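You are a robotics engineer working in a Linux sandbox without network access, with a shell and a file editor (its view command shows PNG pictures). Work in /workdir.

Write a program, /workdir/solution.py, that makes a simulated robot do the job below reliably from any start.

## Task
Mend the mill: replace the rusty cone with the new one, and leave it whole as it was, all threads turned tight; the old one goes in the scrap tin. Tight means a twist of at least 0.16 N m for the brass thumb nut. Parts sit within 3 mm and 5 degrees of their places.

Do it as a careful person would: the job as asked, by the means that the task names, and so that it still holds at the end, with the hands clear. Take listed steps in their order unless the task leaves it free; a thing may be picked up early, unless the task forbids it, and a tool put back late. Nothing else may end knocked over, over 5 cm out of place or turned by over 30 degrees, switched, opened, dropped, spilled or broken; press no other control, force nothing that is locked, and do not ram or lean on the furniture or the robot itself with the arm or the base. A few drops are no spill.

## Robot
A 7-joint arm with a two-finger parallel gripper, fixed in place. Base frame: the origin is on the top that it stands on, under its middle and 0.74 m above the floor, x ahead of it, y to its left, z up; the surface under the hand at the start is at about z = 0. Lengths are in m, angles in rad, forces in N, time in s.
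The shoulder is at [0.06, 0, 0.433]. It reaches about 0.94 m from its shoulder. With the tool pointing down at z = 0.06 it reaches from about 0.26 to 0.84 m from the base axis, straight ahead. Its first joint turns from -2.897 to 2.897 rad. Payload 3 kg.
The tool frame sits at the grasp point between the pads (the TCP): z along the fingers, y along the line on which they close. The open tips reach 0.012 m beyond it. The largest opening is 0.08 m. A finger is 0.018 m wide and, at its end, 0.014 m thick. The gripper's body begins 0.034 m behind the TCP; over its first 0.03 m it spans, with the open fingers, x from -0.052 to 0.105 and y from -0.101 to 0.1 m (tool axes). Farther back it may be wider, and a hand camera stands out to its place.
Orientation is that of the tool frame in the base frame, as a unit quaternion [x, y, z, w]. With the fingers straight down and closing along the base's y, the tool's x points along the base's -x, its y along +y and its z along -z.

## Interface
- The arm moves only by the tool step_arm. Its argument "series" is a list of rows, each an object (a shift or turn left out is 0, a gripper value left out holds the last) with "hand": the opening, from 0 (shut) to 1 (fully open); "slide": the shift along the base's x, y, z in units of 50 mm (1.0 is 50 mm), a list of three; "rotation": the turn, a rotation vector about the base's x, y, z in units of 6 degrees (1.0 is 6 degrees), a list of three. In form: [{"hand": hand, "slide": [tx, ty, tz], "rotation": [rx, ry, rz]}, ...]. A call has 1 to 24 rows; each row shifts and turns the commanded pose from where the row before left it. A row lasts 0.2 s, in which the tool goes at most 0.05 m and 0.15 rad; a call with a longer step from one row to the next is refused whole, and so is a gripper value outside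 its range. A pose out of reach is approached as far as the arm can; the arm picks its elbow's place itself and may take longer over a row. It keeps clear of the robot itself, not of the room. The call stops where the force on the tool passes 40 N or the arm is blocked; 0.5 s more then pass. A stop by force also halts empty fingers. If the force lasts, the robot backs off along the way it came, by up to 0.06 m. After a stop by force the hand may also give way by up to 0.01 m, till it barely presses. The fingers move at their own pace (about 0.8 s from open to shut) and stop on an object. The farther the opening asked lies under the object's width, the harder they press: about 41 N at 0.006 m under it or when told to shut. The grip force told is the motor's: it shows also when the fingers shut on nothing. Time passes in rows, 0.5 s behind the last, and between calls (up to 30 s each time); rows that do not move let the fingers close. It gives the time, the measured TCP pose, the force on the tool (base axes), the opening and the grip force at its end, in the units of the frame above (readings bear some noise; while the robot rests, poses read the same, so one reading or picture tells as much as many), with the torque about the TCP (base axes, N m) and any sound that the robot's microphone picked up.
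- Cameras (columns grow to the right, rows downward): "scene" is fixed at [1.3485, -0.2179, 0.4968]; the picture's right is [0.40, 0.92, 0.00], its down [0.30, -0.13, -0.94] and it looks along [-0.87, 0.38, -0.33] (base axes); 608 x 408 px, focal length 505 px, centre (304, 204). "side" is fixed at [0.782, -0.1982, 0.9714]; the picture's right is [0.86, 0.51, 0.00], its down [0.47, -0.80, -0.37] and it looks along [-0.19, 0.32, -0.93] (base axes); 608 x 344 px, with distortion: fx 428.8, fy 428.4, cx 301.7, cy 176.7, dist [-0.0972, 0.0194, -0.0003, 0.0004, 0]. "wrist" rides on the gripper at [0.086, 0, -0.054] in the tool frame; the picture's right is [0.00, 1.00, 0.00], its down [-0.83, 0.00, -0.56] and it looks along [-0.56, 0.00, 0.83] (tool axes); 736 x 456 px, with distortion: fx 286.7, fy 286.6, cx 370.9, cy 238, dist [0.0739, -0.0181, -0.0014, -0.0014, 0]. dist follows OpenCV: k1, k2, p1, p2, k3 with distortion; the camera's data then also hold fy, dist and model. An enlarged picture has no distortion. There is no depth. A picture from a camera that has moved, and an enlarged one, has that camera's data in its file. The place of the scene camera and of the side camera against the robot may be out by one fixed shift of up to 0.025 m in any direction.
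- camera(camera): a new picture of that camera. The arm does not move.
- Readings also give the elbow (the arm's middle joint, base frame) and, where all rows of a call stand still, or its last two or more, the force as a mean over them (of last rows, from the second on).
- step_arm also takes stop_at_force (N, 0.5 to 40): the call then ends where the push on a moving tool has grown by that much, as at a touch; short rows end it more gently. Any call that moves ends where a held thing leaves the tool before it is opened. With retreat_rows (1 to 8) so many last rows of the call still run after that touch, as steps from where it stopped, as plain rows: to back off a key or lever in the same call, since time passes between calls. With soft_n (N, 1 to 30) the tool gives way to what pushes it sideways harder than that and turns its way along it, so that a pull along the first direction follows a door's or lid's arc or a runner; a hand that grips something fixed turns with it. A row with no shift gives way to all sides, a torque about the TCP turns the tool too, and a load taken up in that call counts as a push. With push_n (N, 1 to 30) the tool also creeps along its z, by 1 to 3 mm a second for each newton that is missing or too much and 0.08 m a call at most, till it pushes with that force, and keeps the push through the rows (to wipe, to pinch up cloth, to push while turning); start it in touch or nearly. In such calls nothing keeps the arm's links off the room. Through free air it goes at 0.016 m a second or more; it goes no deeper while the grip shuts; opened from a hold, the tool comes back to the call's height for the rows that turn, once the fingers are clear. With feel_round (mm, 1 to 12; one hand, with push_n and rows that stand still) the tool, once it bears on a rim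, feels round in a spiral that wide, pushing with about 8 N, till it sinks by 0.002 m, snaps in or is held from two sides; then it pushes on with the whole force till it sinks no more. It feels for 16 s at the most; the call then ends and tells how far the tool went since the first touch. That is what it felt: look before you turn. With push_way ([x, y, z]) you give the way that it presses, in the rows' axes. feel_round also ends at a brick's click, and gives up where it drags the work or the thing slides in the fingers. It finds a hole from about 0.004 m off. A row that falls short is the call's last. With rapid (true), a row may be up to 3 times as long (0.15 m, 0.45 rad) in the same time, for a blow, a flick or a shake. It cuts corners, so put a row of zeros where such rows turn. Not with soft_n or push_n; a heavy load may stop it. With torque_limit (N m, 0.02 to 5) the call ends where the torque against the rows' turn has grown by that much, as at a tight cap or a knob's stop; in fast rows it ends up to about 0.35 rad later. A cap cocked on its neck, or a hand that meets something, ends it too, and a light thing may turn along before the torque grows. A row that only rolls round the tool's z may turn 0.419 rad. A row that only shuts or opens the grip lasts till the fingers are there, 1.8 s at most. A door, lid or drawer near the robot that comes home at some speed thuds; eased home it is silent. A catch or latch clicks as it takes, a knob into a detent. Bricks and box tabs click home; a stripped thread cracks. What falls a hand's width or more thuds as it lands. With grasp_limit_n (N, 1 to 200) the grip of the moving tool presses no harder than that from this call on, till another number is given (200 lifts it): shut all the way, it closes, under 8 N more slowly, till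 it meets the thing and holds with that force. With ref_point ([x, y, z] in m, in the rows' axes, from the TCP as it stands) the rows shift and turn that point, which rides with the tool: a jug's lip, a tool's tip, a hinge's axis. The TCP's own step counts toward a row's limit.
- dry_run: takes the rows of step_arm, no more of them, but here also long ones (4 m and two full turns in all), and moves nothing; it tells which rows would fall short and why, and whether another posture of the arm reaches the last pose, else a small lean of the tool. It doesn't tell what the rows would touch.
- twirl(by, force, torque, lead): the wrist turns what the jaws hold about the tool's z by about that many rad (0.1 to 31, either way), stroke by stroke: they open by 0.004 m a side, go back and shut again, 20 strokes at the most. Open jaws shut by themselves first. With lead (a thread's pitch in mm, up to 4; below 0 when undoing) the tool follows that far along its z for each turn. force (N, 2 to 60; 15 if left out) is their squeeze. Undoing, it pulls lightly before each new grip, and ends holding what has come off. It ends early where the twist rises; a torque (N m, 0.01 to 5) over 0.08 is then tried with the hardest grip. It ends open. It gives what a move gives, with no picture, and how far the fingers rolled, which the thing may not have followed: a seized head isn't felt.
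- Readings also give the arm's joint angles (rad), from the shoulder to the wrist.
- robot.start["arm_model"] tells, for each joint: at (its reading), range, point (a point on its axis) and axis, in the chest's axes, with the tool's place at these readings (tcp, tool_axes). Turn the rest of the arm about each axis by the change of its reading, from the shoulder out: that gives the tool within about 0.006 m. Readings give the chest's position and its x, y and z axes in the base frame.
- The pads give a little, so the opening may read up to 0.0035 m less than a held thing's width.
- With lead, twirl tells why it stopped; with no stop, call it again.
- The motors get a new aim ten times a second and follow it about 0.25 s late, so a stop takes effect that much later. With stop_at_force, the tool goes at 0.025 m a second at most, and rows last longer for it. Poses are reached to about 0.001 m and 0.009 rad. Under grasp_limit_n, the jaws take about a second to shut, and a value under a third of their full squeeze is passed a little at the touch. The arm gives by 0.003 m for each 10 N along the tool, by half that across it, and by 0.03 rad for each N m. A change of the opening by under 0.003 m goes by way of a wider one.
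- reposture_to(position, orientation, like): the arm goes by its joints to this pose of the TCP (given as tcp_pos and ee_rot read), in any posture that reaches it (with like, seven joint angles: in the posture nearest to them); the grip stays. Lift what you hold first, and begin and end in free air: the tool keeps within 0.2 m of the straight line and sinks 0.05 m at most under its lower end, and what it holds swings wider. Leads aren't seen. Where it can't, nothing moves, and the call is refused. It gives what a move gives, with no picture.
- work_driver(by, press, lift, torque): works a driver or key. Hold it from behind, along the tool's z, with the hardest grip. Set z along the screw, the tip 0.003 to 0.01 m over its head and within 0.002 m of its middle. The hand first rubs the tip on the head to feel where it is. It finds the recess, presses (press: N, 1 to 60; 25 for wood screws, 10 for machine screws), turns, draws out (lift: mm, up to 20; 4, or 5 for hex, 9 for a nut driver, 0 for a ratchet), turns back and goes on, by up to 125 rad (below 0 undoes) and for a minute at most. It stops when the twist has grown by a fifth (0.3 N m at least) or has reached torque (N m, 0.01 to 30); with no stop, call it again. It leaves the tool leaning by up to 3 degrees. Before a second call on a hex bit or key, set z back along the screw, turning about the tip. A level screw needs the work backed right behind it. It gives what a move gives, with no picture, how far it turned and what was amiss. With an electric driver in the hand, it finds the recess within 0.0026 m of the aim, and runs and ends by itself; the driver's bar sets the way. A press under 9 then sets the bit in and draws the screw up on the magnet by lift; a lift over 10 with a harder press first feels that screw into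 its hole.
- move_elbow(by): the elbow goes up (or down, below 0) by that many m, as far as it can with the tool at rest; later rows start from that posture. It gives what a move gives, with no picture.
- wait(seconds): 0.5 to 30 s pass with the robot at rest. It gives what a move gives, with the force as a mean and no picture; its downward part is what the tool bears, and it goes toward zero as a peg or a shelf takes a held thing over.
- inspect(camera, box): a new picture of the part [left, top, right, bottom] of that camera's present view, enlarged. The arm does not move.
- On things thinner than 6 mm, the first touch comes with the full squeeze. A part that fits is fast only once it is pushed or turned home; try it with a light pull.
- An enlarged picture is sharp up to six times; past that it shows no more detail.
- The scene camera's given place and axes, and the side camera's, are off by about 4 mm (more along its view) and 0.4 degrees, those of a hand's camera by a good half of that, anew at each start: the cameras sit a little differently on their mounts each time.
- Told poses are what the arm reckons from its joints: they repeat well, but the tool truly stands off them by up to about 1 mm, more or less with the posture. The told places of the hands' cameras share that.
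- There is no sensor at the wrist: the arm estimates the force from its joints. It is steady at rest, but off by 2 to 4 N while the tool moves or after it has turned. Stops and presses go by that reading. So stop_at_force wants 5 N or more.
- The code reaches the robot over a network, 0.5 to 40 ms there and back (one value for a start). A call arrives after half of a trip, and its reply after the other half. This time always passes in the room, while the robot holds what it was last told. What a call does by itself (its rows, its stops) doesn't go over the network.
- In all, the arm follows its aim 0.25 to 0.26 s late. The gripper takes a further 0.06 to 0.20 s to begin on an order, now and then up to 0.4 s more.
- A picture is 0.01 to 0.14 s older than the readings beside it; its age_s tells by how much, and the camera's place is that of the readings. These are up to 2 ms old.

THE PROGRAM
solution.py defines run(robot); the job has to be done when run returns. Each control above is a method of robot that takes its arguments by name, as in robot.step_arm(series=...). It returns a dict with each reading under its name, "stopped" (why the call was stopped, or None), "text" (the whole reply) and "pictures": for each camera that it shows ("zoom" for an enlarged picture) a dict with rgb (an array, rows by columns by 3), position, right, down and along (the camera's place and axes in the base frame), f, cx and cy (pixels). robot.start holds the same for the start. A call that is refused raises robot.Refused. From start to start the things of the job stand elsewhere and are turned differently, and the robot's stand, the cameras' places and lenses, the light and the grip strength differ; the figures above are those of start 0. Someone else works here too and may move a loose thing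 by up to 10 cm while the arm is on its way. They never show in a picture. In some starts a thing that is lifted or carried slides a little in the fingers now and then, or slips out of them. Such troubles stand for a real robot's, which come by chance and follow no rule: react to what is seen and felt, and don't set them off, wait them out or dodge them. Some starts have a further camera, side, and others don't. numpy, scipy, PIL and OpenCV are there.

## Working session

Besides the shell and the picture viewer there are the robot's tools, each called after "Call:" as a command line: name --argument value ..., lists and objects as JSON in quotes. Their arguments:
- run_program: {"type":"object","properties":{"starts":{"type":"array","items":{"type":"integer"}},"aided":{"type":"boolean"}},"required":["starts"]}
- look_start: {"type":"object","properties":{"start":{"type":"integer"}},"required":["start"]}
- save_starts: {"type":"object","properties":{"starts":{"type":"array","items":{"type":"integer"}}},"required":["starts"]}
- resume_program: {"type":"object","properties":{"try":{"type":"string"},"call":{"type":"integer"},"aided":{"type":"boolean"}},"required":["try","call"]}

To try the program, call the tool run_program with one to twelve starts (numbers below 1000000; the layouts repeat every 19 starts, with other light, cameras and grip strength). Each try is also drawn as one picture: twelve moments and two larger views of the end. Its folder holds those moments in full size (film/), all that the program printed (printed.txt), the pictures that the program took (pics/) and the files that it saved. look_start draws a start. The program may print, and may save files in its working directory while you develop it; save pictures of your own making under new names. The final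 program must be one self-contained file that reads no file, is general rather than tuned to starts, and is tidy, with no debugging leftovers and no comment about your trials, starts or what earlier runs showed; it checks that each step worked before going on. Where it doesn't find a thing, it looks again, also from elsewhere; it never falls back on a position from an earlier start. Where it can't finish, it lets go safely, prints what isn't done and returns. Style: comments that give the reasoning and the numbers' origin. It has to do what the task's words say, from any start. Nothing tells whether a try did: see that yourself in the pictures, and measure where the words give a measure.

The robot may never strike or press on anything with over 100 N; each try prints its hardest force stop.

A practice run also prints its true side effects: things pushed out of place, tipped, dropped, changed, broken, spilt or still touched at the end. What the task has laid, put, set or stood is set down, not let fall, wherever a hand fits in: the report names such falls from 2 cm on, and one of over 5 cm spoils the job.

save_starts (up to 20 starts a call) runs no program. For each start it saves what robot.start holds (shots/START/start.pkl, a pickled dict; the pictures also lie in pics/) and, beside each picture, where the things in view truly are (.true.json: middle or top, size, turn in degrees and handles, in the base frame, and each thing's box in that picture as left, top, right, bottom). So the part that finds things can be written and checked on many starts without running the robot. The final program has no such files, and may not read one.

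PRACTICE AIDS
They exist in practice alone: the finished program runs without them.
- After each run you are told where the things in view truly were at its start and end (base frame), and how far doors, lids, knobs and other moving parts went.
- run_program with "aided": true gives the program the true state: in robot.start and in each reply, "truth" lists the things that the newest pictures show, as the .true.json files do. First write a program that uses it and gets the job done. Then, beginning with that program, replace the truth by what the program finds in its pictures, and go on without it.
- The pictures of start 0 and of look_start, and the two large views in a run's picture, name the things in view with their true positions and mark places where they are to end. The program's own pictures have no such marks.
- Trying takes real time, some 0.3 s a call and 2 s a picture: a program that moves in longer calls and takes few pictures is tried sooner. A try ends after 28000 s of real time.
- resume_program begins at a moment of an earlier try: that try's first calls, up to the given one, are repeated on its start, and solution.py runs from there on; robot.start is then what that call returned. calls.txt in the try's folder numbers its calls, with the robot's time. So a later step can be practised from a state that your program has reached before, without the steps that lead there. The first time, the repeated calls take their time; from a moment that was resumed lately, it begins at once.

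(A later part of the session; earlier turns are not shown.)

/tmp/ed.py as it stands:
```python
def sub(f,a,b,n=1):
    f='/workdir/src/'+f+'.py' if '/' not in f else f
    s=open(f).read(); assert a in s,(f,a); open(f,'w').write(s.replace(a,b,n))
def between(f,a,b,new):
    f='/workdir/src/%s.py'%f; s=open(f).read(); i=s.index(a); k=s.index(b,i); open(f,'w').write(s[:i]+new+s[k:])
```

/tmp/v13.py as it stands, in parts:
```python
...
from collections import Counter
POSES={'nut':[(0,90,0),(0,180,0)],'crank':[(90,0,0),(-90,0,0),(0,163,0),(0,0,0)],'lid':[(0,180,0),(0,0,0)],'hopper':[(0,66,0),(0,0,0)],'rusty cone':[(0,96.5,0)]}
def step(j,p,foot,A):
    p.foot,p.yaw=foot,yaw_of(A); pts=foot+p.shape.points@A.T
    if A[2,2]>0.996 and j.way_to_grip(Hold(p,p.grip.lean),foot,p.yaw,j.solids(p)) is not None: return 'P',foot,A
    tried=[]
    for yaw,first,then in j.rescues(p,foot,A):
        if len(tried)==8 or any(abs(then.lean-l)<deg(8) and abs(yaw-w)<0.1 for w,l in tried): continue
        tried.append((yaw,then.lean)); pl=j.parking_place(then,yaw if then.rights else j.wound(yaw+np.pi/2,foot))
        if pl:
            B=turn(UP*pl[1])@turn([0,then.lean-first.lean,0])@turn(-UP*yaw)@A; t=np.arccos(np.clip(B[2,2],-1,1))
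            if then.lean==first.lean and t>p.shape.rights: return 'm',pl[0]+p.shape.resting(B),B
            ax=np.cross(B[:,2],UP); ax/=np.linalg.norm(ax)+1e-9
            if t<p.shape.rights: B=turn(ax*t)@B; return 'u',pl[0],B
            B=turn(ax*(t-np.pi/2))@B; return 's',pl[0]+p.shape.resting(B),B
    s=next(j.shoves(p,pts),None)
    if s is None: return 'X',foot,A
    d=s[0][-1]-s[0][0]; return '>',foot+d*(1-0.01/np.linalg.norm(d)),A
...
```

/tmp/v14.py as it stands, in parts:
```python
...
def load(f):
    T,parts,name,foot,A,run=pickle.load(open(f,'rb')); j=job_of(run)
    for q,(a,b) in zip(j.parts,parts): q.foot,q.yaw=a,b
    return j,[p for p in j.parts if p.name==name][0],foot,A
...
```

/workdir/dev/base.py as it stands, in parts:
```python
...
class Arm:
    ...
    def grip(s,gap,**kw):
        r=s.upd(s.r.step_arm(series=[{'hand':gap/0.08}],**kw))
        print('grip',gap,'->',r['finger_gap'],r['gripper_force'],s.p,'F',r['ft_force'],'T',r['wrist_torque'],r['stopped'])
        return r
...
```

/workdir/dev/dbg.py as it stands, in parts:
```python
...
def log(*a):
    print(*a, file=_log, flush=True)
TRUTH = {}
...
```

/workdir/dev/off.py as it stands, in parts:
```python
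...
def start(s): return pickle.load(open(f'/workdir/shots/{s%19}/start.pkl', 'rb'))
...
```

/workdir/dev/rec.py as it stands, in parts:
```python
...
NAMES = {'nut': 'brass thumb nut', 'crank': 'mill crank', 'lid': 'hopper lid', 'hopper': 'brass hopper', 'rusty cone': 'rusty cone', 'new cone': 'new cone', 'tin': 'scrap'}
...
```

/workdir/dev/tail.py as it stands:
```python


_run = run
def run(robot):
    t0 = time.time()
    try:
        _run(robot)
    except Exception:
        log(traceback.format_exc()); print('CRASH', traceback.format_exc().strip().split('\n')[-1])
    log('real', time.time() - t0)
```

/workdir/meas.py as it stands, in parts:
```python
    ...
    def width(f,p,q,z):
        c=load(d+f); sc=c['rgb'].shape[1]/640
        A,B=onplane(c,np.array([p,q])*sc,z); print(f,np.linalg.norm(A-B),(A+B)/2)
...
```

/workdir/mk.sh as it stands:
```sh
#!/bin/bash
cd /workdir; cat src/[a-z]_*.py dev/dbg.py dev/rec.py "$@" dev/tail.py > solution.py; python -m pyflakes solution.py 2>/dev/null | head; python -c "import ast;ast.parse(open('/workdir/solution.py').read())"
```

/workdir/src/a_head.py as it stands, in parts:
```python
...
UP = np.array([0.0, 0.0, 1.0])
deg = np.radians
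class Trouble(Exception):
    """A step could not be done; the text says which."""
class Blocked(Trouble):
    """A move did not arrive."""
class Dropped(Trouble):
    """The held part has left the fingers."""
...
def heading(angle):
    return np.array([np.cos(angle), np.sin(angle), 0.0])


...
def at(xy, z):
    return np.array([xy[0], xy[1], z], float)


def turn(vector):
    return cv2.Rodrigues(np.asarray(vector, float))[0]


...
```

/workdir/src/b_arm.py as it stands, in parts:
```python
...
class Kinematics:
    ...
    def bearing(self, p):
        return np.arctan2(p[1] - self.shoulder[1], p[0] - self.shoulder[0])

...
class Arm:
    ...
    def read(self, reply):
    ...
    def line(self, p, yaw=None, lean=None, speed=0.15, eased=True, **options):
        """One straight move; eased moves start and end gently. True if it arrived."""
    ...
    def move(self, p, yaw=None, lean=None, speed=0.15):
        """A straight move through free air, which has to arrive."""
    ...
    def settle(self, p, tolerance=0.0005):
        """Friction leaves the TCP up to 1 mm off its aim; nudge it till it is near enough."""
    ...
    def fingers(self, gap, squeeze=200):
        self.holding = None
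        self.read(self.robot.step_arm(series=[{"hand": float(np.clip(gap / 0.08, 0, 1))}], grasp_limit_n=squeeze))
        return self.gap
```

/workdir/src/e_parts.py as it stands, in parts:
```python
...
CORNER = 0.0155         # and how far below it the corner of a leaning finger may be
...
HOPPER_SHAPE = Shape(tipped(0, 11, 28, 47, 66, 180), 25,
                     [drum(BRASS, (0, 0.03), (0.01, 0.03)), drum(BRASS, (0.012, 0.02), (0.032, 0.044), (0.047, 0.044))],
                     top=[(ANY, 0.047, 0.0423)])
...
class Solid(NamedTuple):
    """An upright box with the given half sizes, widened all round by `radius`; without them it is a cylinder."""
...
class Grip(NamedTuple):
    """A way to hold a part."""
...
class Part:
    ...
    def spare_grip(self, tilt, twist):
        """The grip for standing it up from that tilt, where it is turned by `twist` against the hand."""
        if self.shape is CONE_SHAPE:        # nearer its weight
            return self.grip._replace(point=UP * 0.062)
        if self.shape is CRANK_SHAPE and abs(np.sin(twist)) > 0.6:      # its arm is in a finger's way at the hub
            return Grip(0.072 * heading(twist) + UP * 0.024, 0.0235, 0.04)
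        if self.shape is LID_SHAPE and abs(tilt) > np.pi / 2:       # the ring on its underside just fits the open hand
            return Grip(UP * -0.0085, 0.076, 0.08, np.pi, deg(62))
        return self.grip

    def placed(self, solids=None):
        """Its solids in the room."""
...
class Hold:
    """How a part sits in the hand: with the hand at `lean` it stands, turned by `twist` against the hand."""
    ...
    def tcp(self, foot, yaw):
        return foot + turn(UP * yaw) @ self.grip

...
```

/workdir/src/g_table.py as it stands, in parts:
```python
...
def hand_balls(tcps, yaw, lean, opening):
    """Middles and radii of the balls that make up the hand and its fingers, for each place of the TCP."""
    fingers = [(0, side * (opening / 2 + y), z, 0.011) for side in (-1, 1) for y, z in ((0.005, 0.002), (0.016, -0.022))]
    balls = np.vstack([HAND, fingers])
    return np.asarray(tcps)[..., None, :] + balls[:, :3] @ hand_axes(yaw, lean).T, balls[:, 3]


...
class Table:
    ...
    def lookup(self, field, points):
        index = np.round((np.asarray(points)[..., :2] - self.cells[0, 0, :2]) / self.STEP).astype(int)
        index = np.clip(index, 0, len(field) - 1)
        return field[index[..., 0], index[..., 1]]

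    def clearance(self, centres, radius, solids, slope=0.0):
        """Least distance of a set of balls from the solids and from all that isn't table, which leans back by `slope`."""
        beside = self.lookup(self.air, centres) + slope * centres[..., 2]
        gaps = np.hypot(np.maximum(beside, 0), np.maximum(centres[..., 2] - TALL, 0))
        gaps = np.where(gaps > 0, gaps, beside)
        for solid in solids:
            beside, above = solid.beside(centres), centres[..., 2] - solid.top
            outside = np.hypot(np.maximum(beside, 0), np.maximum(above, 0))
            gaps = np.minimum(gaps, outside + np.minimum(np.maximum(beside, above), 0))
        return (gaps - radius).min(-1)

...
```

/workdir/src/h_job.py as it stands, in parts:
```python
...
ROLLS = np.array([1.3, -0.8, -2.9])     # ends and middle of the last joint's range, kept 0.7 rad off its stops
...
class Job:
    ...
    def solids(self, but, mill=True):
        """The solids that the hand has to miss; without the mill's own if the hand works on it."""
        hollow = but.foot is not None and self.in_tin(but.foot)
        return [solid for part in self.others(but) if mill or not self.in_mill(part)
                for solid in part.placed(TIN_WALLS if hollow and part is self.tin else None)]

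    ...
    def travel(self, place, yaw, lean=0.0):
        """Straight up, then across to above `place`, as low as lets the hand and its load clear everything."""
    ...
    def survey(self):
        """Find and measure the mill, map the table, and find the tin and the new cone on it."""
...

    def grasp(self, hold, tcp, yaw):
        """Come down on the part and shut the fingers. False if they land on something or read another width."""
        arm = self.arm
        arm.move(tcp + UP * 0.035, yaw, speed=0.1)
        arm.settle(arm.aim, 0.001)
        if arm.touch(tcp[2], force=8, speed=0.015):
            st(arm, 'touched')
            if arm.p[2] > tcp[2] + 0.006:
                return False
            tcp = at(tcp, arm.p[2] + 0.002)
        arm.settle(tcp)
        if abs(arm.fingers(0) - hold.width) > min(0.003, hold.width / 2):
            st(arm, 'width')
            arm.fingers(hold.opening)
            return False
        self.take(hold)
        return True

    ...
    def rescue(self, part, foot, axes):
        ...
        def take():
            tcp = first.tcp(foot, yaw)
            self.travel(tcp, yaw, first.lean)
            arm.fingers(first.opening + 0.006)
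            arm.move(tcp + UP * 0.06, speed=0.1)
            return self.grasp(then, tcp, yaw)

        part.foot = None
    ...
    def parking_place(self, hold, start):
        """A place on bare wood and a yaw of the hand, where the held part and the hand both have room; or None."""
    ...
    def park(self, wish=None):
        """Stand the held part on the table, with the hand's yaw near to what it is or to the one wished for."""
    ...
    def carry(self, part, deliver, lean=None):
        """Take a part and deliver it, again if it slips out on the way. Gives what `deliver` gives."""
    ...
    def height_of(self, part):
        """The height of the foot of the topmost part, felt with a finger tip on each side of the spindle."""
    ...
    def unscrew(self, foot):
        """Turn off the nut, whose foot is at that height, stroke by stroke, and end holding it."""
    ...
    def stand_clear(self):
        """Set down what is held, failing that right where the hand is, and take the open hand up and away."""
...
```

View /tmp/o.png

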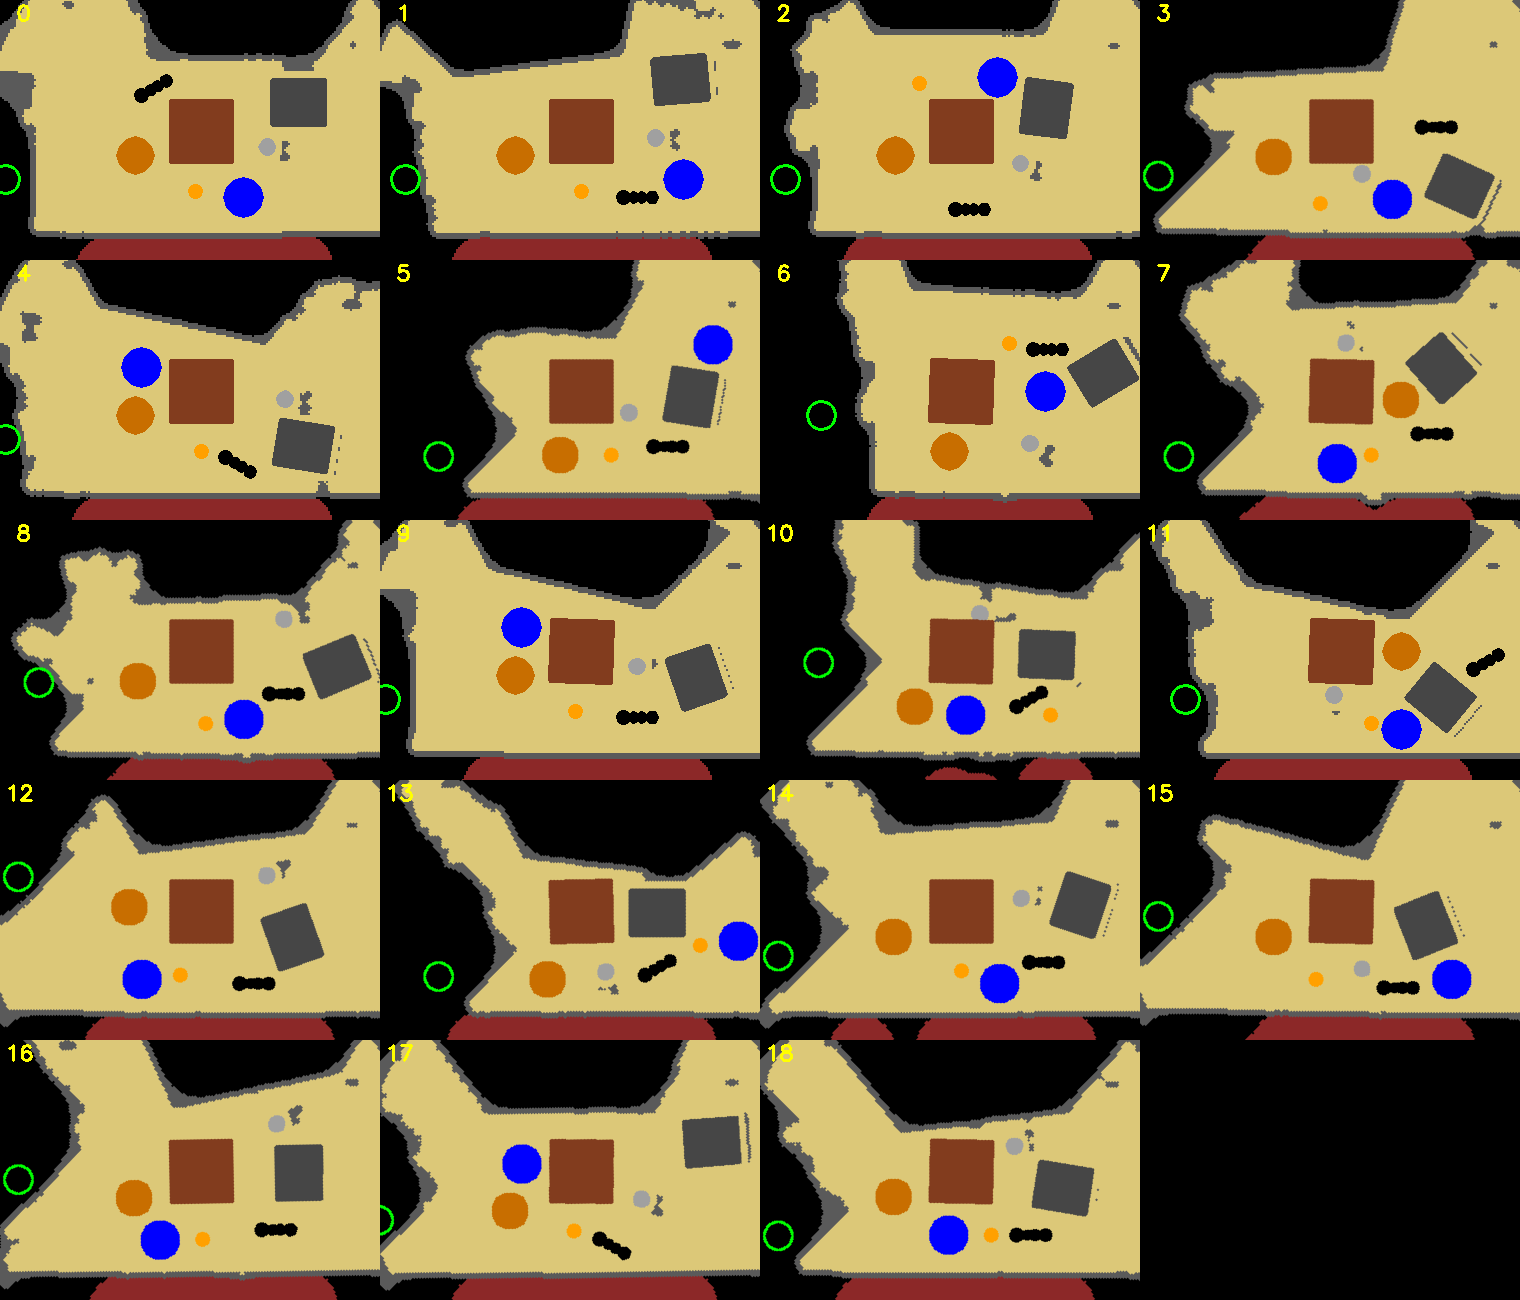

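```bash
cd /workdir && python - <<'E'
import sys; sys.path.insert(0,'/tmp')
from ed import *
sub('e_parts',"""            return Grip(UP * -0.0085, 0.076, 0.08, np.pi, deg(62))
""","""            return Grip(UP * -0.0085, 0.076, 0.08, np.pi, deg(62))
        if self.shape is HOPPER_SHAPE and abs(tilt) > deg(135):     # by its flange
            return Grip(UP * 0.003, 0.059, 0.074, np.pi, deg(60))
""")
E
cat > /tmp/v19.py <<'E'
import sys; sys.path.insert(0,'/tmp')
from v14 import *
j,p,foot,A=load(sys.argv[1]); T=j.table; pts=foot+p.shape.points@A.T; mid=at(pts.mean(0),0); S=j.solids(p)
print('room',T.lookup(T.room,mid),'air',T.lookup(T.air,mid),'axis',np.round(A[:,2]@turn(UP*j.body.yaw),2), 'robot at', np.round((j.kin.shoulder-j.mill)@turn(UP*j.body.yaw),2))
for k in range(24):
    way=heading(j.body.yaw+k*deg(15))
    for L in (0.07,0.035):
        b,*a=[T.clearance(pts+s*way,0,S) for s in np.linspace(0,L,4)]
        if min(a)>min(b,0.005)-0.004:
            itself=[Solid(x,y,0.0,z) for x,y,z in pts[::3]]
            st=mid+(-0.02+((pts-mid)@way).min())*way
            c=max((round(T.clearance(*hand_balls(st+UP*h,j.kin.bearing(mid)-r,l,0.0),S+itself,0.4),4),np.degrees(l),round(r,2)) for h,l,r in product(CORNER+np.array([0.002,0.012]),deg([0,25,-25]),np.linspace(*ROLLS[::2],17)))
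            print(k*15,L,np.round([b,*a],3),'goal room %.3f'%T.lookup(T.room,mid+L*way),c)
E
python /tmp/v19.py /tmp/y_81.pkl | sed 's/np.float64//g'
```

```text
room 0.011180339887498949 air 0.011180339887498949 axis [-0.93  0.38  0.01] robot at [-0.36 -0.16  0.43]
0 0.07 [-0.01  -0.011 -0.005  0.02 ] goal room 0.032 ((-0.0138), (0.0), (-1.32))
180 0.07 [-0.01  -0.01  -0.01  -0.005] goal room 0.018 ((-0.0022), (25.0), (0.78))
180 0.035 [-0.01  -0.007 -0.01  -0.007] goal room 0.011 ((-0.0022), (25.0), (0.78))
195 0.07 [-0.01  -0.007  0.007  0.017] goal room 0.035 ((-0.0061), (25.0), (0.78))
195 0.035 [-0.01  -0.005 -0.007  0.005] goal room 0.018 ((-0.0061), (25.0), (0.78))
210 0.07 [-0.01   0.005  0.012  0.   ] goal room 0.047 ((-0.0097), (-25.0), (-1.32))
210 0.035 [-0.01  -0.005  0.005  0.011] goal room 0.028 ((-0.0097), (-25.0), (-1.32))
225 0.07 [-0.01   0.011  0.002 -0.008] goal room 0.063 ((-0.0188), (-25.0), (-1.06))
225 0.035 [-0.01   0.005  0.011  0.01 ] goal room 0.035 ((-0.0188), (-25.0), (-1.06))
240 0.07 [-0.01   0.014 -0.004 -0.012] goal room 0.067 ((-0.0262), (-25.0), (-1.06))
240 0.035 [-0.01   0.005  0.014  0.005] goal room 0.039 ((-0.0262), (-25.0), (-1.06))
255 0.035 [-0.01   0.005  0.012  0.002] goal room 0.043 ((-0.0323), (-25.0), (-0.54))
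270 0.035 [-0.01   0.005  0.012  0.   ] goal room 0.046 ((-0.0323), (-25.0), (-1.06))
285 0.07 [-0.01   0.012 -0.006 -0.012] goal room 0.078 ((-0.0327), (25.0), (1.3))
285 0.035 [-0.01   0.005  0.012  0.002] goal room 0.042 ((-0.0327), (25.0), (1.3))
300 0.07 [-0.01   0.011 -0.004 -0.008] goal room 0.067 ((-0.0257), (-25.0), (-1.32))
300 0.035 [-0.01  -0.005  0.011  0.005] goal room 0.039 ((-0.0257), (-25.0), (-1.32))
315 0.07 [-0.01   0.007  0.002  0.004] goal room 0.061 ((-0.0188), (-25.0), (-1.59))
315 0.035 [-0.01  -0.005  0.007  0.01 ] goal room 0.035 ((-0.0188), (-25.0), (-1.59))
330 0.07 [-0.01   0.005  0.013  0.016] goal room 0.047 ((-0.0119), (-25.0), (-1.59))
330 0.035 [-0.01  -0.007  0.005  0.011] goal room 0.025 ((-0.0119), (-25.0), (-1.59))
345 0.07 [-0.01  -0.005  0.011  0.03 ] goal room 0.040 ((-0.0157), (-25.0), (-1.59))
345 0.035 [-0.01  -0.007 -0.005  0.005] goal room 0.018 ((-0.0157), (-25.0), (-1.59))
```

```bash
cd /workdir && python - <<'E'
import sys; sys.path.insert(0,'/tmp')
from ed import *
sub('g_table',"beside = self.lookup(self.air, centres) + slope * centres[..., 2]","beside = self.lookup(self.air, centres) + slope * (centres[..., 2] + 0.025)")
sub('/tmp/v13.py',"'hopper':[(0,66,0),(0,0,0)]","'hopper':[(0,66,0),(0,180,0),(0,0,0)]")
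E
python /tmp/v14.py /tmp/y_81.pkl; time python /tmp/v13.py | cut -c1-420; python - <<'E'
import json,glob
for f in sorted(glob.glob('/workdir/shots/*/*scene*.true.json')+glob.glob('/workdir/shots/*/pics/*scene*.true.json'))[:1]:
    d=json.load(open(f))
    for t in (d if isinstance(d,list) else d.get('things',d)):
        if 'leaf' in str(t): print(t)
E
```

```text
/tmp/y_81.pkl rel [0.052 0.123] {'head': 56, 'hand-air': 57, 'q0': 9} 0
    shove False {'ok': 1, 'hand-air': 1}
('nut', (0, 90, 0)) {'uP': 6, 'mmuP': 1, '>uP': 1, 'muP': 6, '>mmuP': 1} | X:L6,r0.27,air0.12,m0.12 X:L10,r0.20,air0.06,m0.17 >X:L16,r0.55,air0.08,m0.13 X:L18,r0.38,air0.13,m0.11
('nut', (0, 180, 0)) {'smmmmuP': 1, 'msmuP': 1, 'smuP': 4, 'smmuP': 4, 'suP': 1, 'msuP': 1, 'smmmuP': 2} | X:L0,r0.50,air0.09,m0.10 X:L1,r0.35,air0.18,m0.11 smmmmmm:L2,r0.55,air0.15,m0.11 X:L4,r0.65,air0.13,m0.15 X:L10,r0.42,air0.03,m0.14
('crank', (90, 0, 0)) {'uP': 11, '>uP': 3, '>>uP': 1, 'muP': 2} | >>X:L9,r0.63,air0.08,m0.13 X:L13,r0.42,air0.24,m0.15
('crank', (-90, 0, 0)) {'muP': 5, '>uP': 2, 'uP': 7, 'mmuP': 2, '>muP': 1} | X:L10,r0.23,air0.08,m0.13 >X:L13,r0.27,air0.06,m0.15
('crank', (0, 163, 0)) {'suP': 12, '>suP': 4, 'smuP': 1} | >>X:L11,r0.32,air0.09,m0.13 >X:L13,r0.40,air0.21,m0.11
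('crank', (0, 0, 0)) {'uP': 9, 'P': 8, '>uP': 1} | X:L11,r0.37,air0.22,m0.10
('lid', (0, 180, 0)) {'uP': 16, 'suP': 2} | X:L10,r0.22,air0.07,m0.14
('lid', (0, 0, 0)) {'P': 11, 'uP': 5, '>uP': 1} | X:L10,r0.25,air0.10,m0.13 X:L13,r0.25,air0.07,m0.16
('hopper', (0, 66, 0)) {'uP': 10, '>uP': 2} | >X:L0,r0.63,air0.17,m0.12 >X:L8,r0.56,air0.08,m0.15 X:L10,r0.24,air0.09,m0.12 >X:L11,r0.22,air0.14,m0.19 >>>>>>>:L12,r0.33,air0.21,m0.19 >>>>>>u:L15,r0.32,air0.19,m0.14 >>>>>>>:L16,r0.35,air0.08,m0.21
('hopper', (0, 180, 0)) {'s>>>uP': 1} | s>>>>>>:L1,r0.46,air0.05,m0.13 sX:L2,r0.41,air0.12,m0.16 s>>>>>>:L3,r0.29,air0.10,m0.19 s>>>>>>:L4,r0.62,air0.14,m0.13 s>>>X:L5,r0.29,air0.10,m0.14 s>>X:L6,r0.41,air0.25,m0.21 s>>>>>>:L7,r0.35,air0.10,m0.13 s>>>>X:L8,r0.31,air0.13,m0.22 s>>>>>>:L9,r0.38,air0.23,m0.15 s>>>>>>:L10,r0.27,air0.07,m0.17 s>>>>>X:L11,r0.41,air0.30,m0.19 s>>>>>>:L12,r0.55,air0.31,m0.16 s>>X:L13,r0.28,a
('hopper', (0, 0, 0)) {'P': 17, 'uP': 2} | 
('rusty cone', (0, 96.5, 0)) {'uP': 7, '>muP': 2, '>>uP': 3, '>mm>uP': 1, '>uP': 1, 'muP': 1} | >>>>>>>:L4,r0.60,air0.24,m0.19 >>>>>>>:L7,r0.61,air0.03,m0.20 X:L8,r0.31,air0.07,m0.13 X:L18,r0.59,air0.23,m0.19
0.7894736842105263
real	8m5.477s
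user	15m34.939s
sys	0m3.693s
```

```bash
cd /workdir && diff -r bak/src6 src; ls /tmp/x_hop* | head -30; sed -i "s/            B=turn(ax\*(t-np.pi\/2))@B; return 's'/            B=turn(ax*(t-(deg(66.4) if p is j.hopper else np.pi\/2)))@B; return 's'/" /tmp/v13.py && grep -c "66.4" /tmp/v13.py; python /tmp/v14.py /tmp/x_hop_66_{12,15,16,0,8}.pkl
```

```text
diff -r bak/src6/e_parts.py src/e_parts.py
132a133,134
>         if self.shape is HOPPER_SHAPE and abs(tilt) > deg(135):     # by its flange
>             return Grip(UP * 0.003, 0.059, 0.074, np.pi, deg(60))
diff -r bak/src6/g_table.py src/g_table.py
90c90
<         beside = self.lookup(self.air, centres) + slope * centres[..., 2]
---
>         beside = self.lookup(self.air, centres) + slope * (centres[..., 2] + 0.025)
diff -r bak/src6/h_job.py src/h_job.py
460a461
>         merit += 0.07 * np.minimum(-table.lookup(table.signed(table.floor), feet), 0.2)
/tmp/x_hop_180_1.pkl
/tmp/x_hop_180_10.pkl
/tmp/x_hop_180_11.pkl
/tmp/x_hop_180_12.pkl
/tmp/x_hop_180_13.pkl
/tmp/x_hop_180_14.pkl
/tmp/x_hop_180_15.pkl
/tmp/x_hop_180_16.pkl
/tmp/x_hop_180_17.pkl
/tmp/x_hop_180_18.pkl
/tmp/x_hop_180_2.pkl
/tmp/x_hop_180_3.pkl
/tmp/x_hop_180_4.pkl
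/tmp/x_hop_180_5.pkl
/tmp/x_hop_180_6.pkl
/tmp/x_hop_180_7.pkl
/tmp/x_hop_180_8.pkl
/tmp/x_hop_180_9.pkl
/tmp/x_hop_66_0.pkl
/tmp/x_hop_66_10.pkl
/tmp/x_hop_66_11.pkl
/tmp/x_hop_66_12.pkl
/tmp/x_hop_66_15.pkl
/tmp/x_hop_66_16.pkl
/tmp/x_hop_66_8.pkl
1
/tmp/x_hop_66_12.pkl rel [-0.171 -0.085] {'q0': 15, 'q1': 1} 0
    shove True {'ok': 21, 'q1': 9}
/tmp/x_hop_66_15.pkl rel [-0.19  -0.067] {'q0': 76, 'q1': 24, 'ok': 64, 'hand-air': 3, 'hand-new cone': 1, 'hand-rusty cone': 17, 'hand-mill': 19} 1257
    [39. 55. 55.] 0.048 True
    [39. 45. 45.] 0.048 True
    [ 9. 48. 48.] 0.048 True
    [ 9. 58. 58.] 0.048 True
    [ 9. 65. 68.] 0.049 True
    [39. 35. 35.] 0.048 True
    [ 9. 38. 38.] 0.048 True
    [69. 32. 32.] 0.048 True
    shove True {'q0': 37, 'q1': 4, 'ok': 3}
/tmp/x_hop_66_16.pkl rel [-0.167  0.218] {'q0': 13, 'q1': 3} 0
    shove True {'ok': 3}
/tmp/x_hop_66_0.pkl rel [ 0.142 -0.024] {'q0': 4, 'hand-rusty cone': 3, 'hand-mill': 6, 'fore-mill': 3} 0
    shove False {'ok': 53, 'hand-new cone': 31, 'hand-lid': 4, 'hand-mill': 11}
/tmp/x_hop_66_8.pkl rel [ 0.06  -0.103] {'hand-air': 13, 'q1': 2, 'q0': 1} 0
    shove False {}
```

```bash
cd /workdir && python - <<'E'
import sys; sys.path.insert(0,'/tmp')
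from ed import *
sub('e_parts',"""        if self.shape is HOPPER_SHAPE and abs(tilt) > deg(135):     # by its flange
            return Grip(UP * 0.003, 0.059, 0.074, np.pi, deg(60))
""","""        if self.shape is HOPPER_SHAPE and abs(tilt) > deg(135):     # by its flange
            return Grip(UP * 0.003, 0.059, 0.074, np.pi, deg(60))
        if self.shape is HOPPER_SHAPE and abs(tilt) > deg(55):      # it lies off the spindle, so the hand may lean either way
            return self.grip._replace(lean=0.0, slack=deg(67))
""")
sub('h_job','''    def grasp(self, hold, tcp, yaw):
        """Come down on the part and shut the fingers. False if they land on something or read another width."""
        arm = self.arm
        arm.move(tcp + UP * 0.035, yaw, speed=0.1)
''','''    def grasp(self, hold, tcp, yaw, aside=0.0):
        """Come down on the part, or `aside` of it, and shut the fingers. False if they land on something or read another width."""
        arm = self.arm
        arm.move(tcp + aside + UP * 0.035, yaw, speed=0.1)
''')
sub('h_job','''            tcp = at(tcp, arm.p[2] + 0.002)
        arm.settle(tcp)
''','''            tcp = at(tcp, arm.p[2] + 0.002)
        if np.any(aside):
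            arm.line(tcp, speed=0.02)
        arm.settle(tcp)
''')
sub('h_job','''            return self.grasp(then, tcp, yaw)
''','''            overhangs = part is self.hopper and abs(axes[2, 2]) < 0.7       # the lying hopper's rim: enter by its mouth
            return self.grasp(then, tcp, yaw, overhangs * 0.01 * at(axes[:, 2], 0))
''')
E
grep -n "DROP" runs/045_start70/log.txt | cut -c1-200; grep -n "hopper" runs/045_start70/log.txt | grep '#' | cut -c1-160 | tail -5; T=$(grep DROP runs/045_start70/log.txt | head -1 | sed 's/.* t \([0-9.]*\).*/\1/'); awk -v t=$T '{for(i=1;i<=NF;i++) if ($i+0>t-3 && $i+0<t+6 && $i ~ /\./){print; break}}' runs/045_start70/calls.txt | cut -c1-150 | head; grep -n "DROP " runs/042_start21/log.txt runs/042_start31/log.txt runs/042_start22/log.txt runs/042_start36/log.txt| sed 's/  */ /g' | cut -c1-70,120-200
```

```text
44:DROP       [0.2895 0.1589 0.0592] yaw 45.0 F [1.1, 0.5, 1.5] gap 0.001 q [ 0.9  0.6 -0.2  2.4  0.1  0.9 -0.2] t 273.3 stopped in row 8: the force on the tool changed by as much a
87:DROP       [0.2867 0.1598 0.2529] yaw 43.9 F [-0.3, 0.9, -3.8] gap 0.0014 q [ 0.8  0.  -0.1  2.6 -0.1  1.3 -0.1] t 472.7 
58:   # brass hopper HELD [-0.0159  0.0412  0.0189] yaw 14 tilt 0 t 343.1
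59:   # brass hopper free [0.255 0.189 0.024] yaw 58 tilt 0 t 354.9
86:   # brass hopper HELD [-0.0184  0.0416  0.0238] yaw 13 tilt 3 t 472.7
88:   # brass hopper free [0.197 0.077 0.061] yaw -108 tilt 132 t 473.7
89:   # brass hopper MOVED [0.138 0.023 0.024] by [-0.059 -0.054 -0.037] yaw -151 tilt 180 t 476.2 tcp [0.348  0.2783 0.2448] gap 0.0164
147 271.1 s step_arm
148 273.3 s step_arm
149 274.2 s step_arm
150 277.2 s step_arm
runs/042_start21/log.txt:23:DROP [ 0.4879 -0.0263 0.2447] yaw 157.0 F  0.5 -2.8] t 152.0 
runs/042_start21/log.txt:52:DROP [0.5006 0.1192 0.2452] yaw 0.7 F [0.4.5 0.2] t 382.2 
runs/042_start21/log.txt:86:DROP [0.4785 0.0182 0.1829] yaw -30.0 F [2. 0.3 0.5] t 482.9 
runs/042_start21/log.txt:167:DROP [0.4832 0.0179 0.183 ] yaw 90.2 F [0.3 -1.5] t 815.0 
runs/042_start21/log.txt:221:DROP [0.7219 0.256 0.063 ] yaw 45.6 F [0. 0.7 -0.4] t 1021.5 
runs/042_start21/log.txt:259:DROP [ 0.5446 -0.0449 0.2449] yaw 52.3 F 0.1 0.6 -0.9] t 1146.2 
runs/042_start21/log.txt:286:DROP [0.3782 0.0325 0.252 ] yaw 0.0 F [-0 1.4 0. ] t 1237.0 
runs/042_start21/log.txt:321:DROP [0.5303 0.2403 0.2048] yaw -0.1 F [-.2 0.5 0.3] t 1689.7 
runs/042_start21/log.txt:364:DROP [0.4552 0.2549 0.2956] yaw 122.0 F [ -0. 0.7 -1.6] t 1850.2 
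runs/042_start21/log.txt:407:DROP [0.6197 0.0146 0.2052] yaw -0.2 F [- 0.6 0. ] t 1993.5 
runs/042_start31/log.txt:24:DROP [0.5202 0.1122 0.2454] yaw 170.4 F [11 0.6 -2.7] t 154.7 
runs/042_start31/log.txt:69:DROP [0.5206 0.1266 0.1439] yaw 98.2 F [0. 0.4 -0.9] t 293.4 
runs/042_start31/log.txt:107:DROP [0.6412 0.2015 0.2452] yaw 44.9 F [0 0.7 -0.4] t 431.1 
runs/042_start31/log.txt:185:DROP [0.6406 0.2168 0.1438] yaw 13.1 F [-2 0.6 0. ] t 573.6 
runs/042_start31/log.txt:237:DROP [0.3464 0.2171 0.1831] yaw 45.0 F [- 0.2 -0.1] t 1104.0 
runs/042_start31/log.txt:284:DROP [0.3463 0.216 0.1832] yaw 1.5 F [-1.2 0.6] t 1263.0 
runs/042_start31/log.txt:326:DROP [0.697 0.3251 0.0634] yaw -70.2 F [-.3 0.7 1.8] t 1430.9 
runs/042_start31/log.txt:371:DROP [0.4453 0.0218 0.2454] yaw -71.0 F [.1 0.5 1.2] t 1577.1 
runs/042_start31/log.txt:397:DROP [0.3827 0.1528 0.2523] yaw 26.5 F [-.1 1.4 0. ] t 1671.7 
runs/042_start22/log.txt:22:DROP [0.3943 0.2372 0.2457] yaw 194.9 F [-1 0.5 -2.8] t 148.1 
runs/042_start22/log.txt:52:DROP [0.3948 0.2676 0.1439] yaw 94.0 F [0. 0.4 -0.3] t 251.4 
runs/042_start22/log.txt:78:DROP [0.3044 0.4018 0.2452] yaw 44.2 F [-01 0.5 0.3] t 342.2 
runs/042_start22/log.txt:104:DROP [0.4543 0.5373 0.1439] yaw 44.3 F [-.9 0.9 -0.3] t 413.9 
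runs/042_start22/log.txt:173:DROP [0.3575 0.311 0.1825] yaw 44.0 F [0. 0.3 0. ] t 583.0 
runs/042_start22/log.txt:212:DROP [0.3055 0.303 0.252 ] yaw 43.9 F [0. 0.1] t 919.5 
runs/042_start36/log.txt:22:DROP [0.3383 0.4384 0.2461] yaw 223.4 F [11 0.6 -2.8] t 154.7 
runs/042_start36/log.txt:46:DROP [0.4441 0.2884 0.144 ] yaw 193.6 F [00.3 -2.7] t 222.8 
runs/042_start36/log.txt:98:DROP [0.3394 0.4379 0.2446] yaw 45.1 F [0.2 0.6 0.1] t 433.6 
runs/042_start36/log.txt:123:DROP [0.4889 0.3177 0.1438] yaw 36.6 F [-4 0.4 -0.3] t 505.3 
runs/042_start36/log.txt:150:DROP [0.2841 0.3473 0.1828] yaw 45.0 F [-.1 0.3 0.3] t 620.0 
runs/042_start36/log.txt:200:DROP [0.3988 0.3539 0.1823] yaw 178.9 F [. 0.4 -2.3] t 766.1 
runs/042_start36/log.txt:241:DROP [0.3247 0.3083 0.2524] yaw 44.8 F [-1.5 0.1] t 1116.0 
```

```bash
cd /workdir && cat > dev/e26.py <<'E'

def state(j, part):
    j.robot.camera(camera='scene'); j.robot.camera(camera='wrist'); t = TRUTH[NAMES[part.name]]
    return 'at %s tilt %s z %s' % (np.round(t['centre'] - j.mill, 3), t['tilt'], t['foot_top_z'])

def lay(j, rng, mode):
    a, h, robot = j.arm, j.hold, j.robot
    lean, z = (deg(-21), 0.05) if mode != 'over' else (deg(-80), 0.115)
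    then = Hold(h.part, lean, h.part.grip._replace(point=at(h.grip, z)))
    place = j.parking_place(then, a.yaw + rng.uniform(-2.5, 2.5))
    if not place: raise Blocked('no place')
    foot, yaw = place
    j.travel(then.tcp(foot, yaw), yaw, lean); a.move(then.tcp(foot, yaw), speed=0.1)
    a.fingers(0.02); a.read(robot.wait(seconds=1)); a.move(a.aim - 0.04 * a.R[:, 2] , speed=0.03)
    a.read(robot.wait(seconds=2)); a.holding = None
    raise Dropped(h.part.name)

SIDE = [0]
_rescues = Job.rescues
def _rs(self, part, foot, axes):
    R = _rescues(self, part, foot, axes)
    if part is self.hopper and 0.2 < axes[2, 2] < 0.6 and SIDE[0]:
        F = [r for r in R if SIDE[0] * (axes[:, 2] @ heading(r[0])) > 0]
        return F or R
    return R
Job.rescues = _rs
def _run0(robot):
    global say
    say = lambda *a: log('SAY', *a)
    j = Job(robot); a = j.arm; rng = np.random.default_rng(int(float(np.asarray(robot.start['pictures']['wrist']['rgb']).sum() % 99973)))
    j.survey(); j.tight = j.height_of(j.nut); j.unscrew(j.tight)
    for part in j.parts[:3]: j.carry(part, j.park)
    part = j.hopper
    for mode in ('side-', 'side+', 'over'):
        todo = [mode]; t0 = a.reply['clock']; SIDE[0] = {'side-': -1, 'side+': 1, 'over': 0}[mode]
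        def deliver():
            if todo:
                try: lay(j, rng, todo.pop())
                except Blocked as e:
                    log('DROPTEST', part.name, mode, 'skipped', e)
                except Dropped:
                    log('DROPTEST', part.name, mode, 'fell', state(j, part))
                    if TRUTH[NAMES[part.name]]['centre'][2] < -0.1: raise Trouble('gone')
                    raise
            return j.park()
        try:
            j.carry(part, deliver); a.move(at(a.aim, 0.2), speed=0.1)
            log('DROPTEST', part.name, mode, 'OK  ', state(j, part), 'took %.0f' % (a.reply['clock'] - t0))
        except Trouble as e:
            log('DROPTEST', part.name, mode, 'FAIL', repr(e)[:50], state(j, part)); j.stand_clear(); return
E
./mk.sh dev/e26.py
```

```text
(no output)
```

Call:
run_program --starts '[19,23,28,31,33,36]' --aided true

```text
start 19: the program ran to its end; ended at 679 s after 368 calls; force stops 0; side effects: none; picture: runs/046_start19/film.png
truly, at the start (base frame, m): new cone middle [0.715, 0.081, 0.045], turned -3.0 degrees; brass hopper middle [0.55, 0.12, 0.117], turned 0.0 degrees; hopper lid middle [0.55, 0.12, 0.146], turned 0.0 degrees; mill crank middle [0.585, 0.12, 0.176], turned 0.0 degrees; brass thumb nut middle [0.55, 0.12, 0.182], turned 0.0 degrees; scrap top [0.792, 0.193, 0.004], turned 0.0 degrees
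truly, at the end (base frame, m): new cone middle [0.715, 0.081, 0.045], turned -3.0 degrees; brass hopper middle [0.369, 0.075, 0.024], turned 145.0 degrees; hopper lid middle [0.656, -0.045, 0.012], turned 0.0 degrees; mill crank middle [0.43, 0.226, 0.019], turned 30.0 degrees; brass thumb nut middle [0.535, -0.03, 0.008], turned -59.0 degrees; rusty cone middle [0.55, 0.12, 0.128], turned 0.0 degrees; scrap top [0.792, 0.193, 0.004], turned 0.0 degrees

start 23: the program ran to its end; ended at 828 s after 460 calls; force stops 1, the hardest at 40 N; side effects: none; picture: runs/046_start23/film.png
truly, at the start (base frame, m): new cone middle [0.759, 0.1, 0.045], turned -29.0 degrees; brass hopper middle [0.55, 0.12, 0.117], turned 0.0 degrees; hopper lid middle [0.55, 0.12, 0.146], turned 0.0 degrees; mill crank middle [0.585, 0.12, 0.176], turned 0.0 degrees; brass thumb nut middle [0.55, 0.12, 0.182], turned 0.0 degrees; scrap top [0.804, -0.015, 0.004], turned -9.0 degrees
truly, at the end (base frame, m): new cone middle [0.759, 0.1, 0.045], turned -29.0 degrees; brass hopper middle [0.37, 0.064, 0.024], turned -89.0 degrees; hopper lid middle [0.399, 0.182, 0.012], turned -1.0 degrees; mill crank middle [0.641, -0.062, 0.019], turned -28.0 degrees; brass thumb nut middle [0.557, -0.031, 0.008], turned -56.0 degrees; rusty cone middle [0.55, 0.12, 0.128], turned 0.0 degrees; scrap top [0.804, -0.015, 0.004], turned -9.0 degrees; poppy mill leaflet middle [0.525, 0.379, 0.133], turned -13.0 degrees

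start 28: the program ran to its end; ended at 1174 s after 589 calls; force stops 0; side effects: none; picture: runs/046_start28/film.png
truly, at the start (base frame, m): new cone middle [0.689, 0.082, 0.045], turned 46.0 degrees; brass hopper middle [0.55, 0.12, 0.117], turned 0.0 degrees; hopper lid middle [0.55, 0.12, 0.146], turned 0.0 degrees; mill crank middle [0.585, 0.12, 0.176], turned 0.0 degrees; brass thumb nut middle [0.55, 0.12, 0.182], turned 0.0 degrees; scrap top [0.835, 0.056, 0.004], turned -71.0 degrees; poppy mill leaflet middle [0.55, 0.369, 0.133], turned -14.0 degrees
truly, at the end (base frame, m): new cone middle [0.689, 0.082, 0.045], turned 46.0 degrees; brass hopper middle [0.37, 0.059, 0.024], turned -86.0 degrees; hopper lid middle [0.401, 0.18, 0.012], turned 0.0 degrees; mill crank middle [0.725, -0.049, 0.019], turned -4.0 degrees; brass thumb nut middle [0.556, -0.03, 0.008], turned -31.0 degrees; rusty cone middle [0.55, 0.12, 0.128], turned 0.0 degrees; scrap top [0.835, 0.056, 0.004], turned -71.0 degrees; poppy mill leaflet middle [0.55, 0.369, 0.133], turned -14.0 degrees

start 31: the program ran to its end; ended at 734 s after 403 calls; force stops 0; side effects: none; picture: runs/046_start31/film.png
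truly, at the start (base frame, m): new cone middle [0.498, 0.441, 0.045], turned -77.0 degrees; brass hopper middle [0.445, 0.262, 0.117], turned 45.0 degrees; hopper lid middle [0.445, 0.262, 0.146], turned 45.0 degrees; mill crank middle [0.47, 0.287, 0.176], turned 45.0 degrees; brass thumb nut middle [0.445, 0.262, 0.182], turned 45.0 degrees; scrap top [0.651, 0.377, 0.004], turned 155.0 degrees; poppy mill leaflet middle [0.288, 0.483, 0.133], turned 52.0 degrees
truly, at the end (base frame, m): new cone middle [0.498, 0.441, 0.045], turned -77.0 degrees; brass hopper middle [0.31, 0.141, 0.024], turned -32.0 degrees; hopper lid middle [0.46, 0.037, 0.012], turned 45.0 degrees; mill crank middle [0.666, 0.226, 0.019], turned 45.0 degrees; brass thumb nut middle [0.52, 0.112, 0.008], turned 22.0 degrees; rusty cone middle [0.445, 0.261, 0.128], turned 45.0 degrees; scrap top [0.651, 0.377, 0.004], turned 155.0 degrees; poppy mill leaflet middle [0.288, 0.483, 0.133], turned 52.0 degrees

start 33: the program ran to its end; ended at 744 s after 400 calls; force stops 0; side effects: none; picture: runs/046_start33/film.png
truly, at the start (base frame, m): new cone middle [0.386, 0.532, 0.045], turned 54.0 degrees; brass hopper middle [0.304, 0.403, 0.117], turned 45.0 degrees; hopper lid middle [0.304, 0.403, 0.146], turned 45.0 degrees; mill crank middle [0.329, 0.428, 0.176], turned 45.0 degrees; brass thumb nut middle [0.304, 0.403, 0.182], turned 45.0 degrees; scrap top [0.502, 0.625, 0.004], turned -63.0 degrees; poppy mill leaflet middle [0.094, 0.626, 0.133], turned 49.0 degrees
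truly, at the end (base frame, m): new cone middle [0.386, 0.532, 0.045], turned 54.0 degrees; brass hopper middle [0.237, 0.264, 0.024], turned 89.0 degrees; hopper lid middle [0.499, 0.357, 0.012], turned 45.0 degrees; mill crank middle [0.524, 0.472, 0.019], turned 45.0 degrees; brass thumb nut middle [0.41, 0.297, 0.008], turned -14.0 degrees; rusty cone middle [0.304, 0.403, 0.128], turned 45.0 degrees; scrap top [0.502, 0.625, 0.004], turned -63.0 degrees; poppy mill leaflet middle [0.094, 0.626, 0.133], turned 49.0 degrees

start 36: the program ran to its end; ended at 687 s after 379 calls; force stops 0; side effects: none; picture: runs/046_start36/film.png
truly, at the start (base frame, m): new cone middle [0.495, 0.493, 0.045], turned -76.0 degrees; brass hopper middle [0.339, 0.438, 0.117], turned 45.0 degrees; hopper lid middle [0.339, 0.438, 0.146], turned 45.0 degrees; mill crank middle [0.364, 0.463, 0.176], turned 45.0 degrees; brass thumb nut middle [0.339, 0.438, 0.182], turned 45.0 degrees; scrap top [0.521, 0.719, 0.004], turned 49.0 degrees; poppy mill leaflet middle [0.149, 0.593, 0.133], turned 44.0 degrees
truly, at the end (base frame, m): new cone middle [0.495, 0.493, 0.045], turned -76.0 degrees; brass hopper middle [0.279, 0.242, 0.024], turned 123.0 degrees; hopper lid middle [0.22, 0.348, 0.012], turned 45.0 degrees; mill crank middle [0.56, 0.403, 0.019], turned 45.0 degrees; brass thumb nut middle [0.43, 0.319, 0.008], turned -135.0 degrees; rusty cone middle [0.339, 0.438, 0.128], turned 45.0 degrees; scrap top [0.521, 0.719, 0.004], turned 49.0 degrees; poppy mill leaflet middle [0.149, 0.593, 0.133], turned 44.0 degrees
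```

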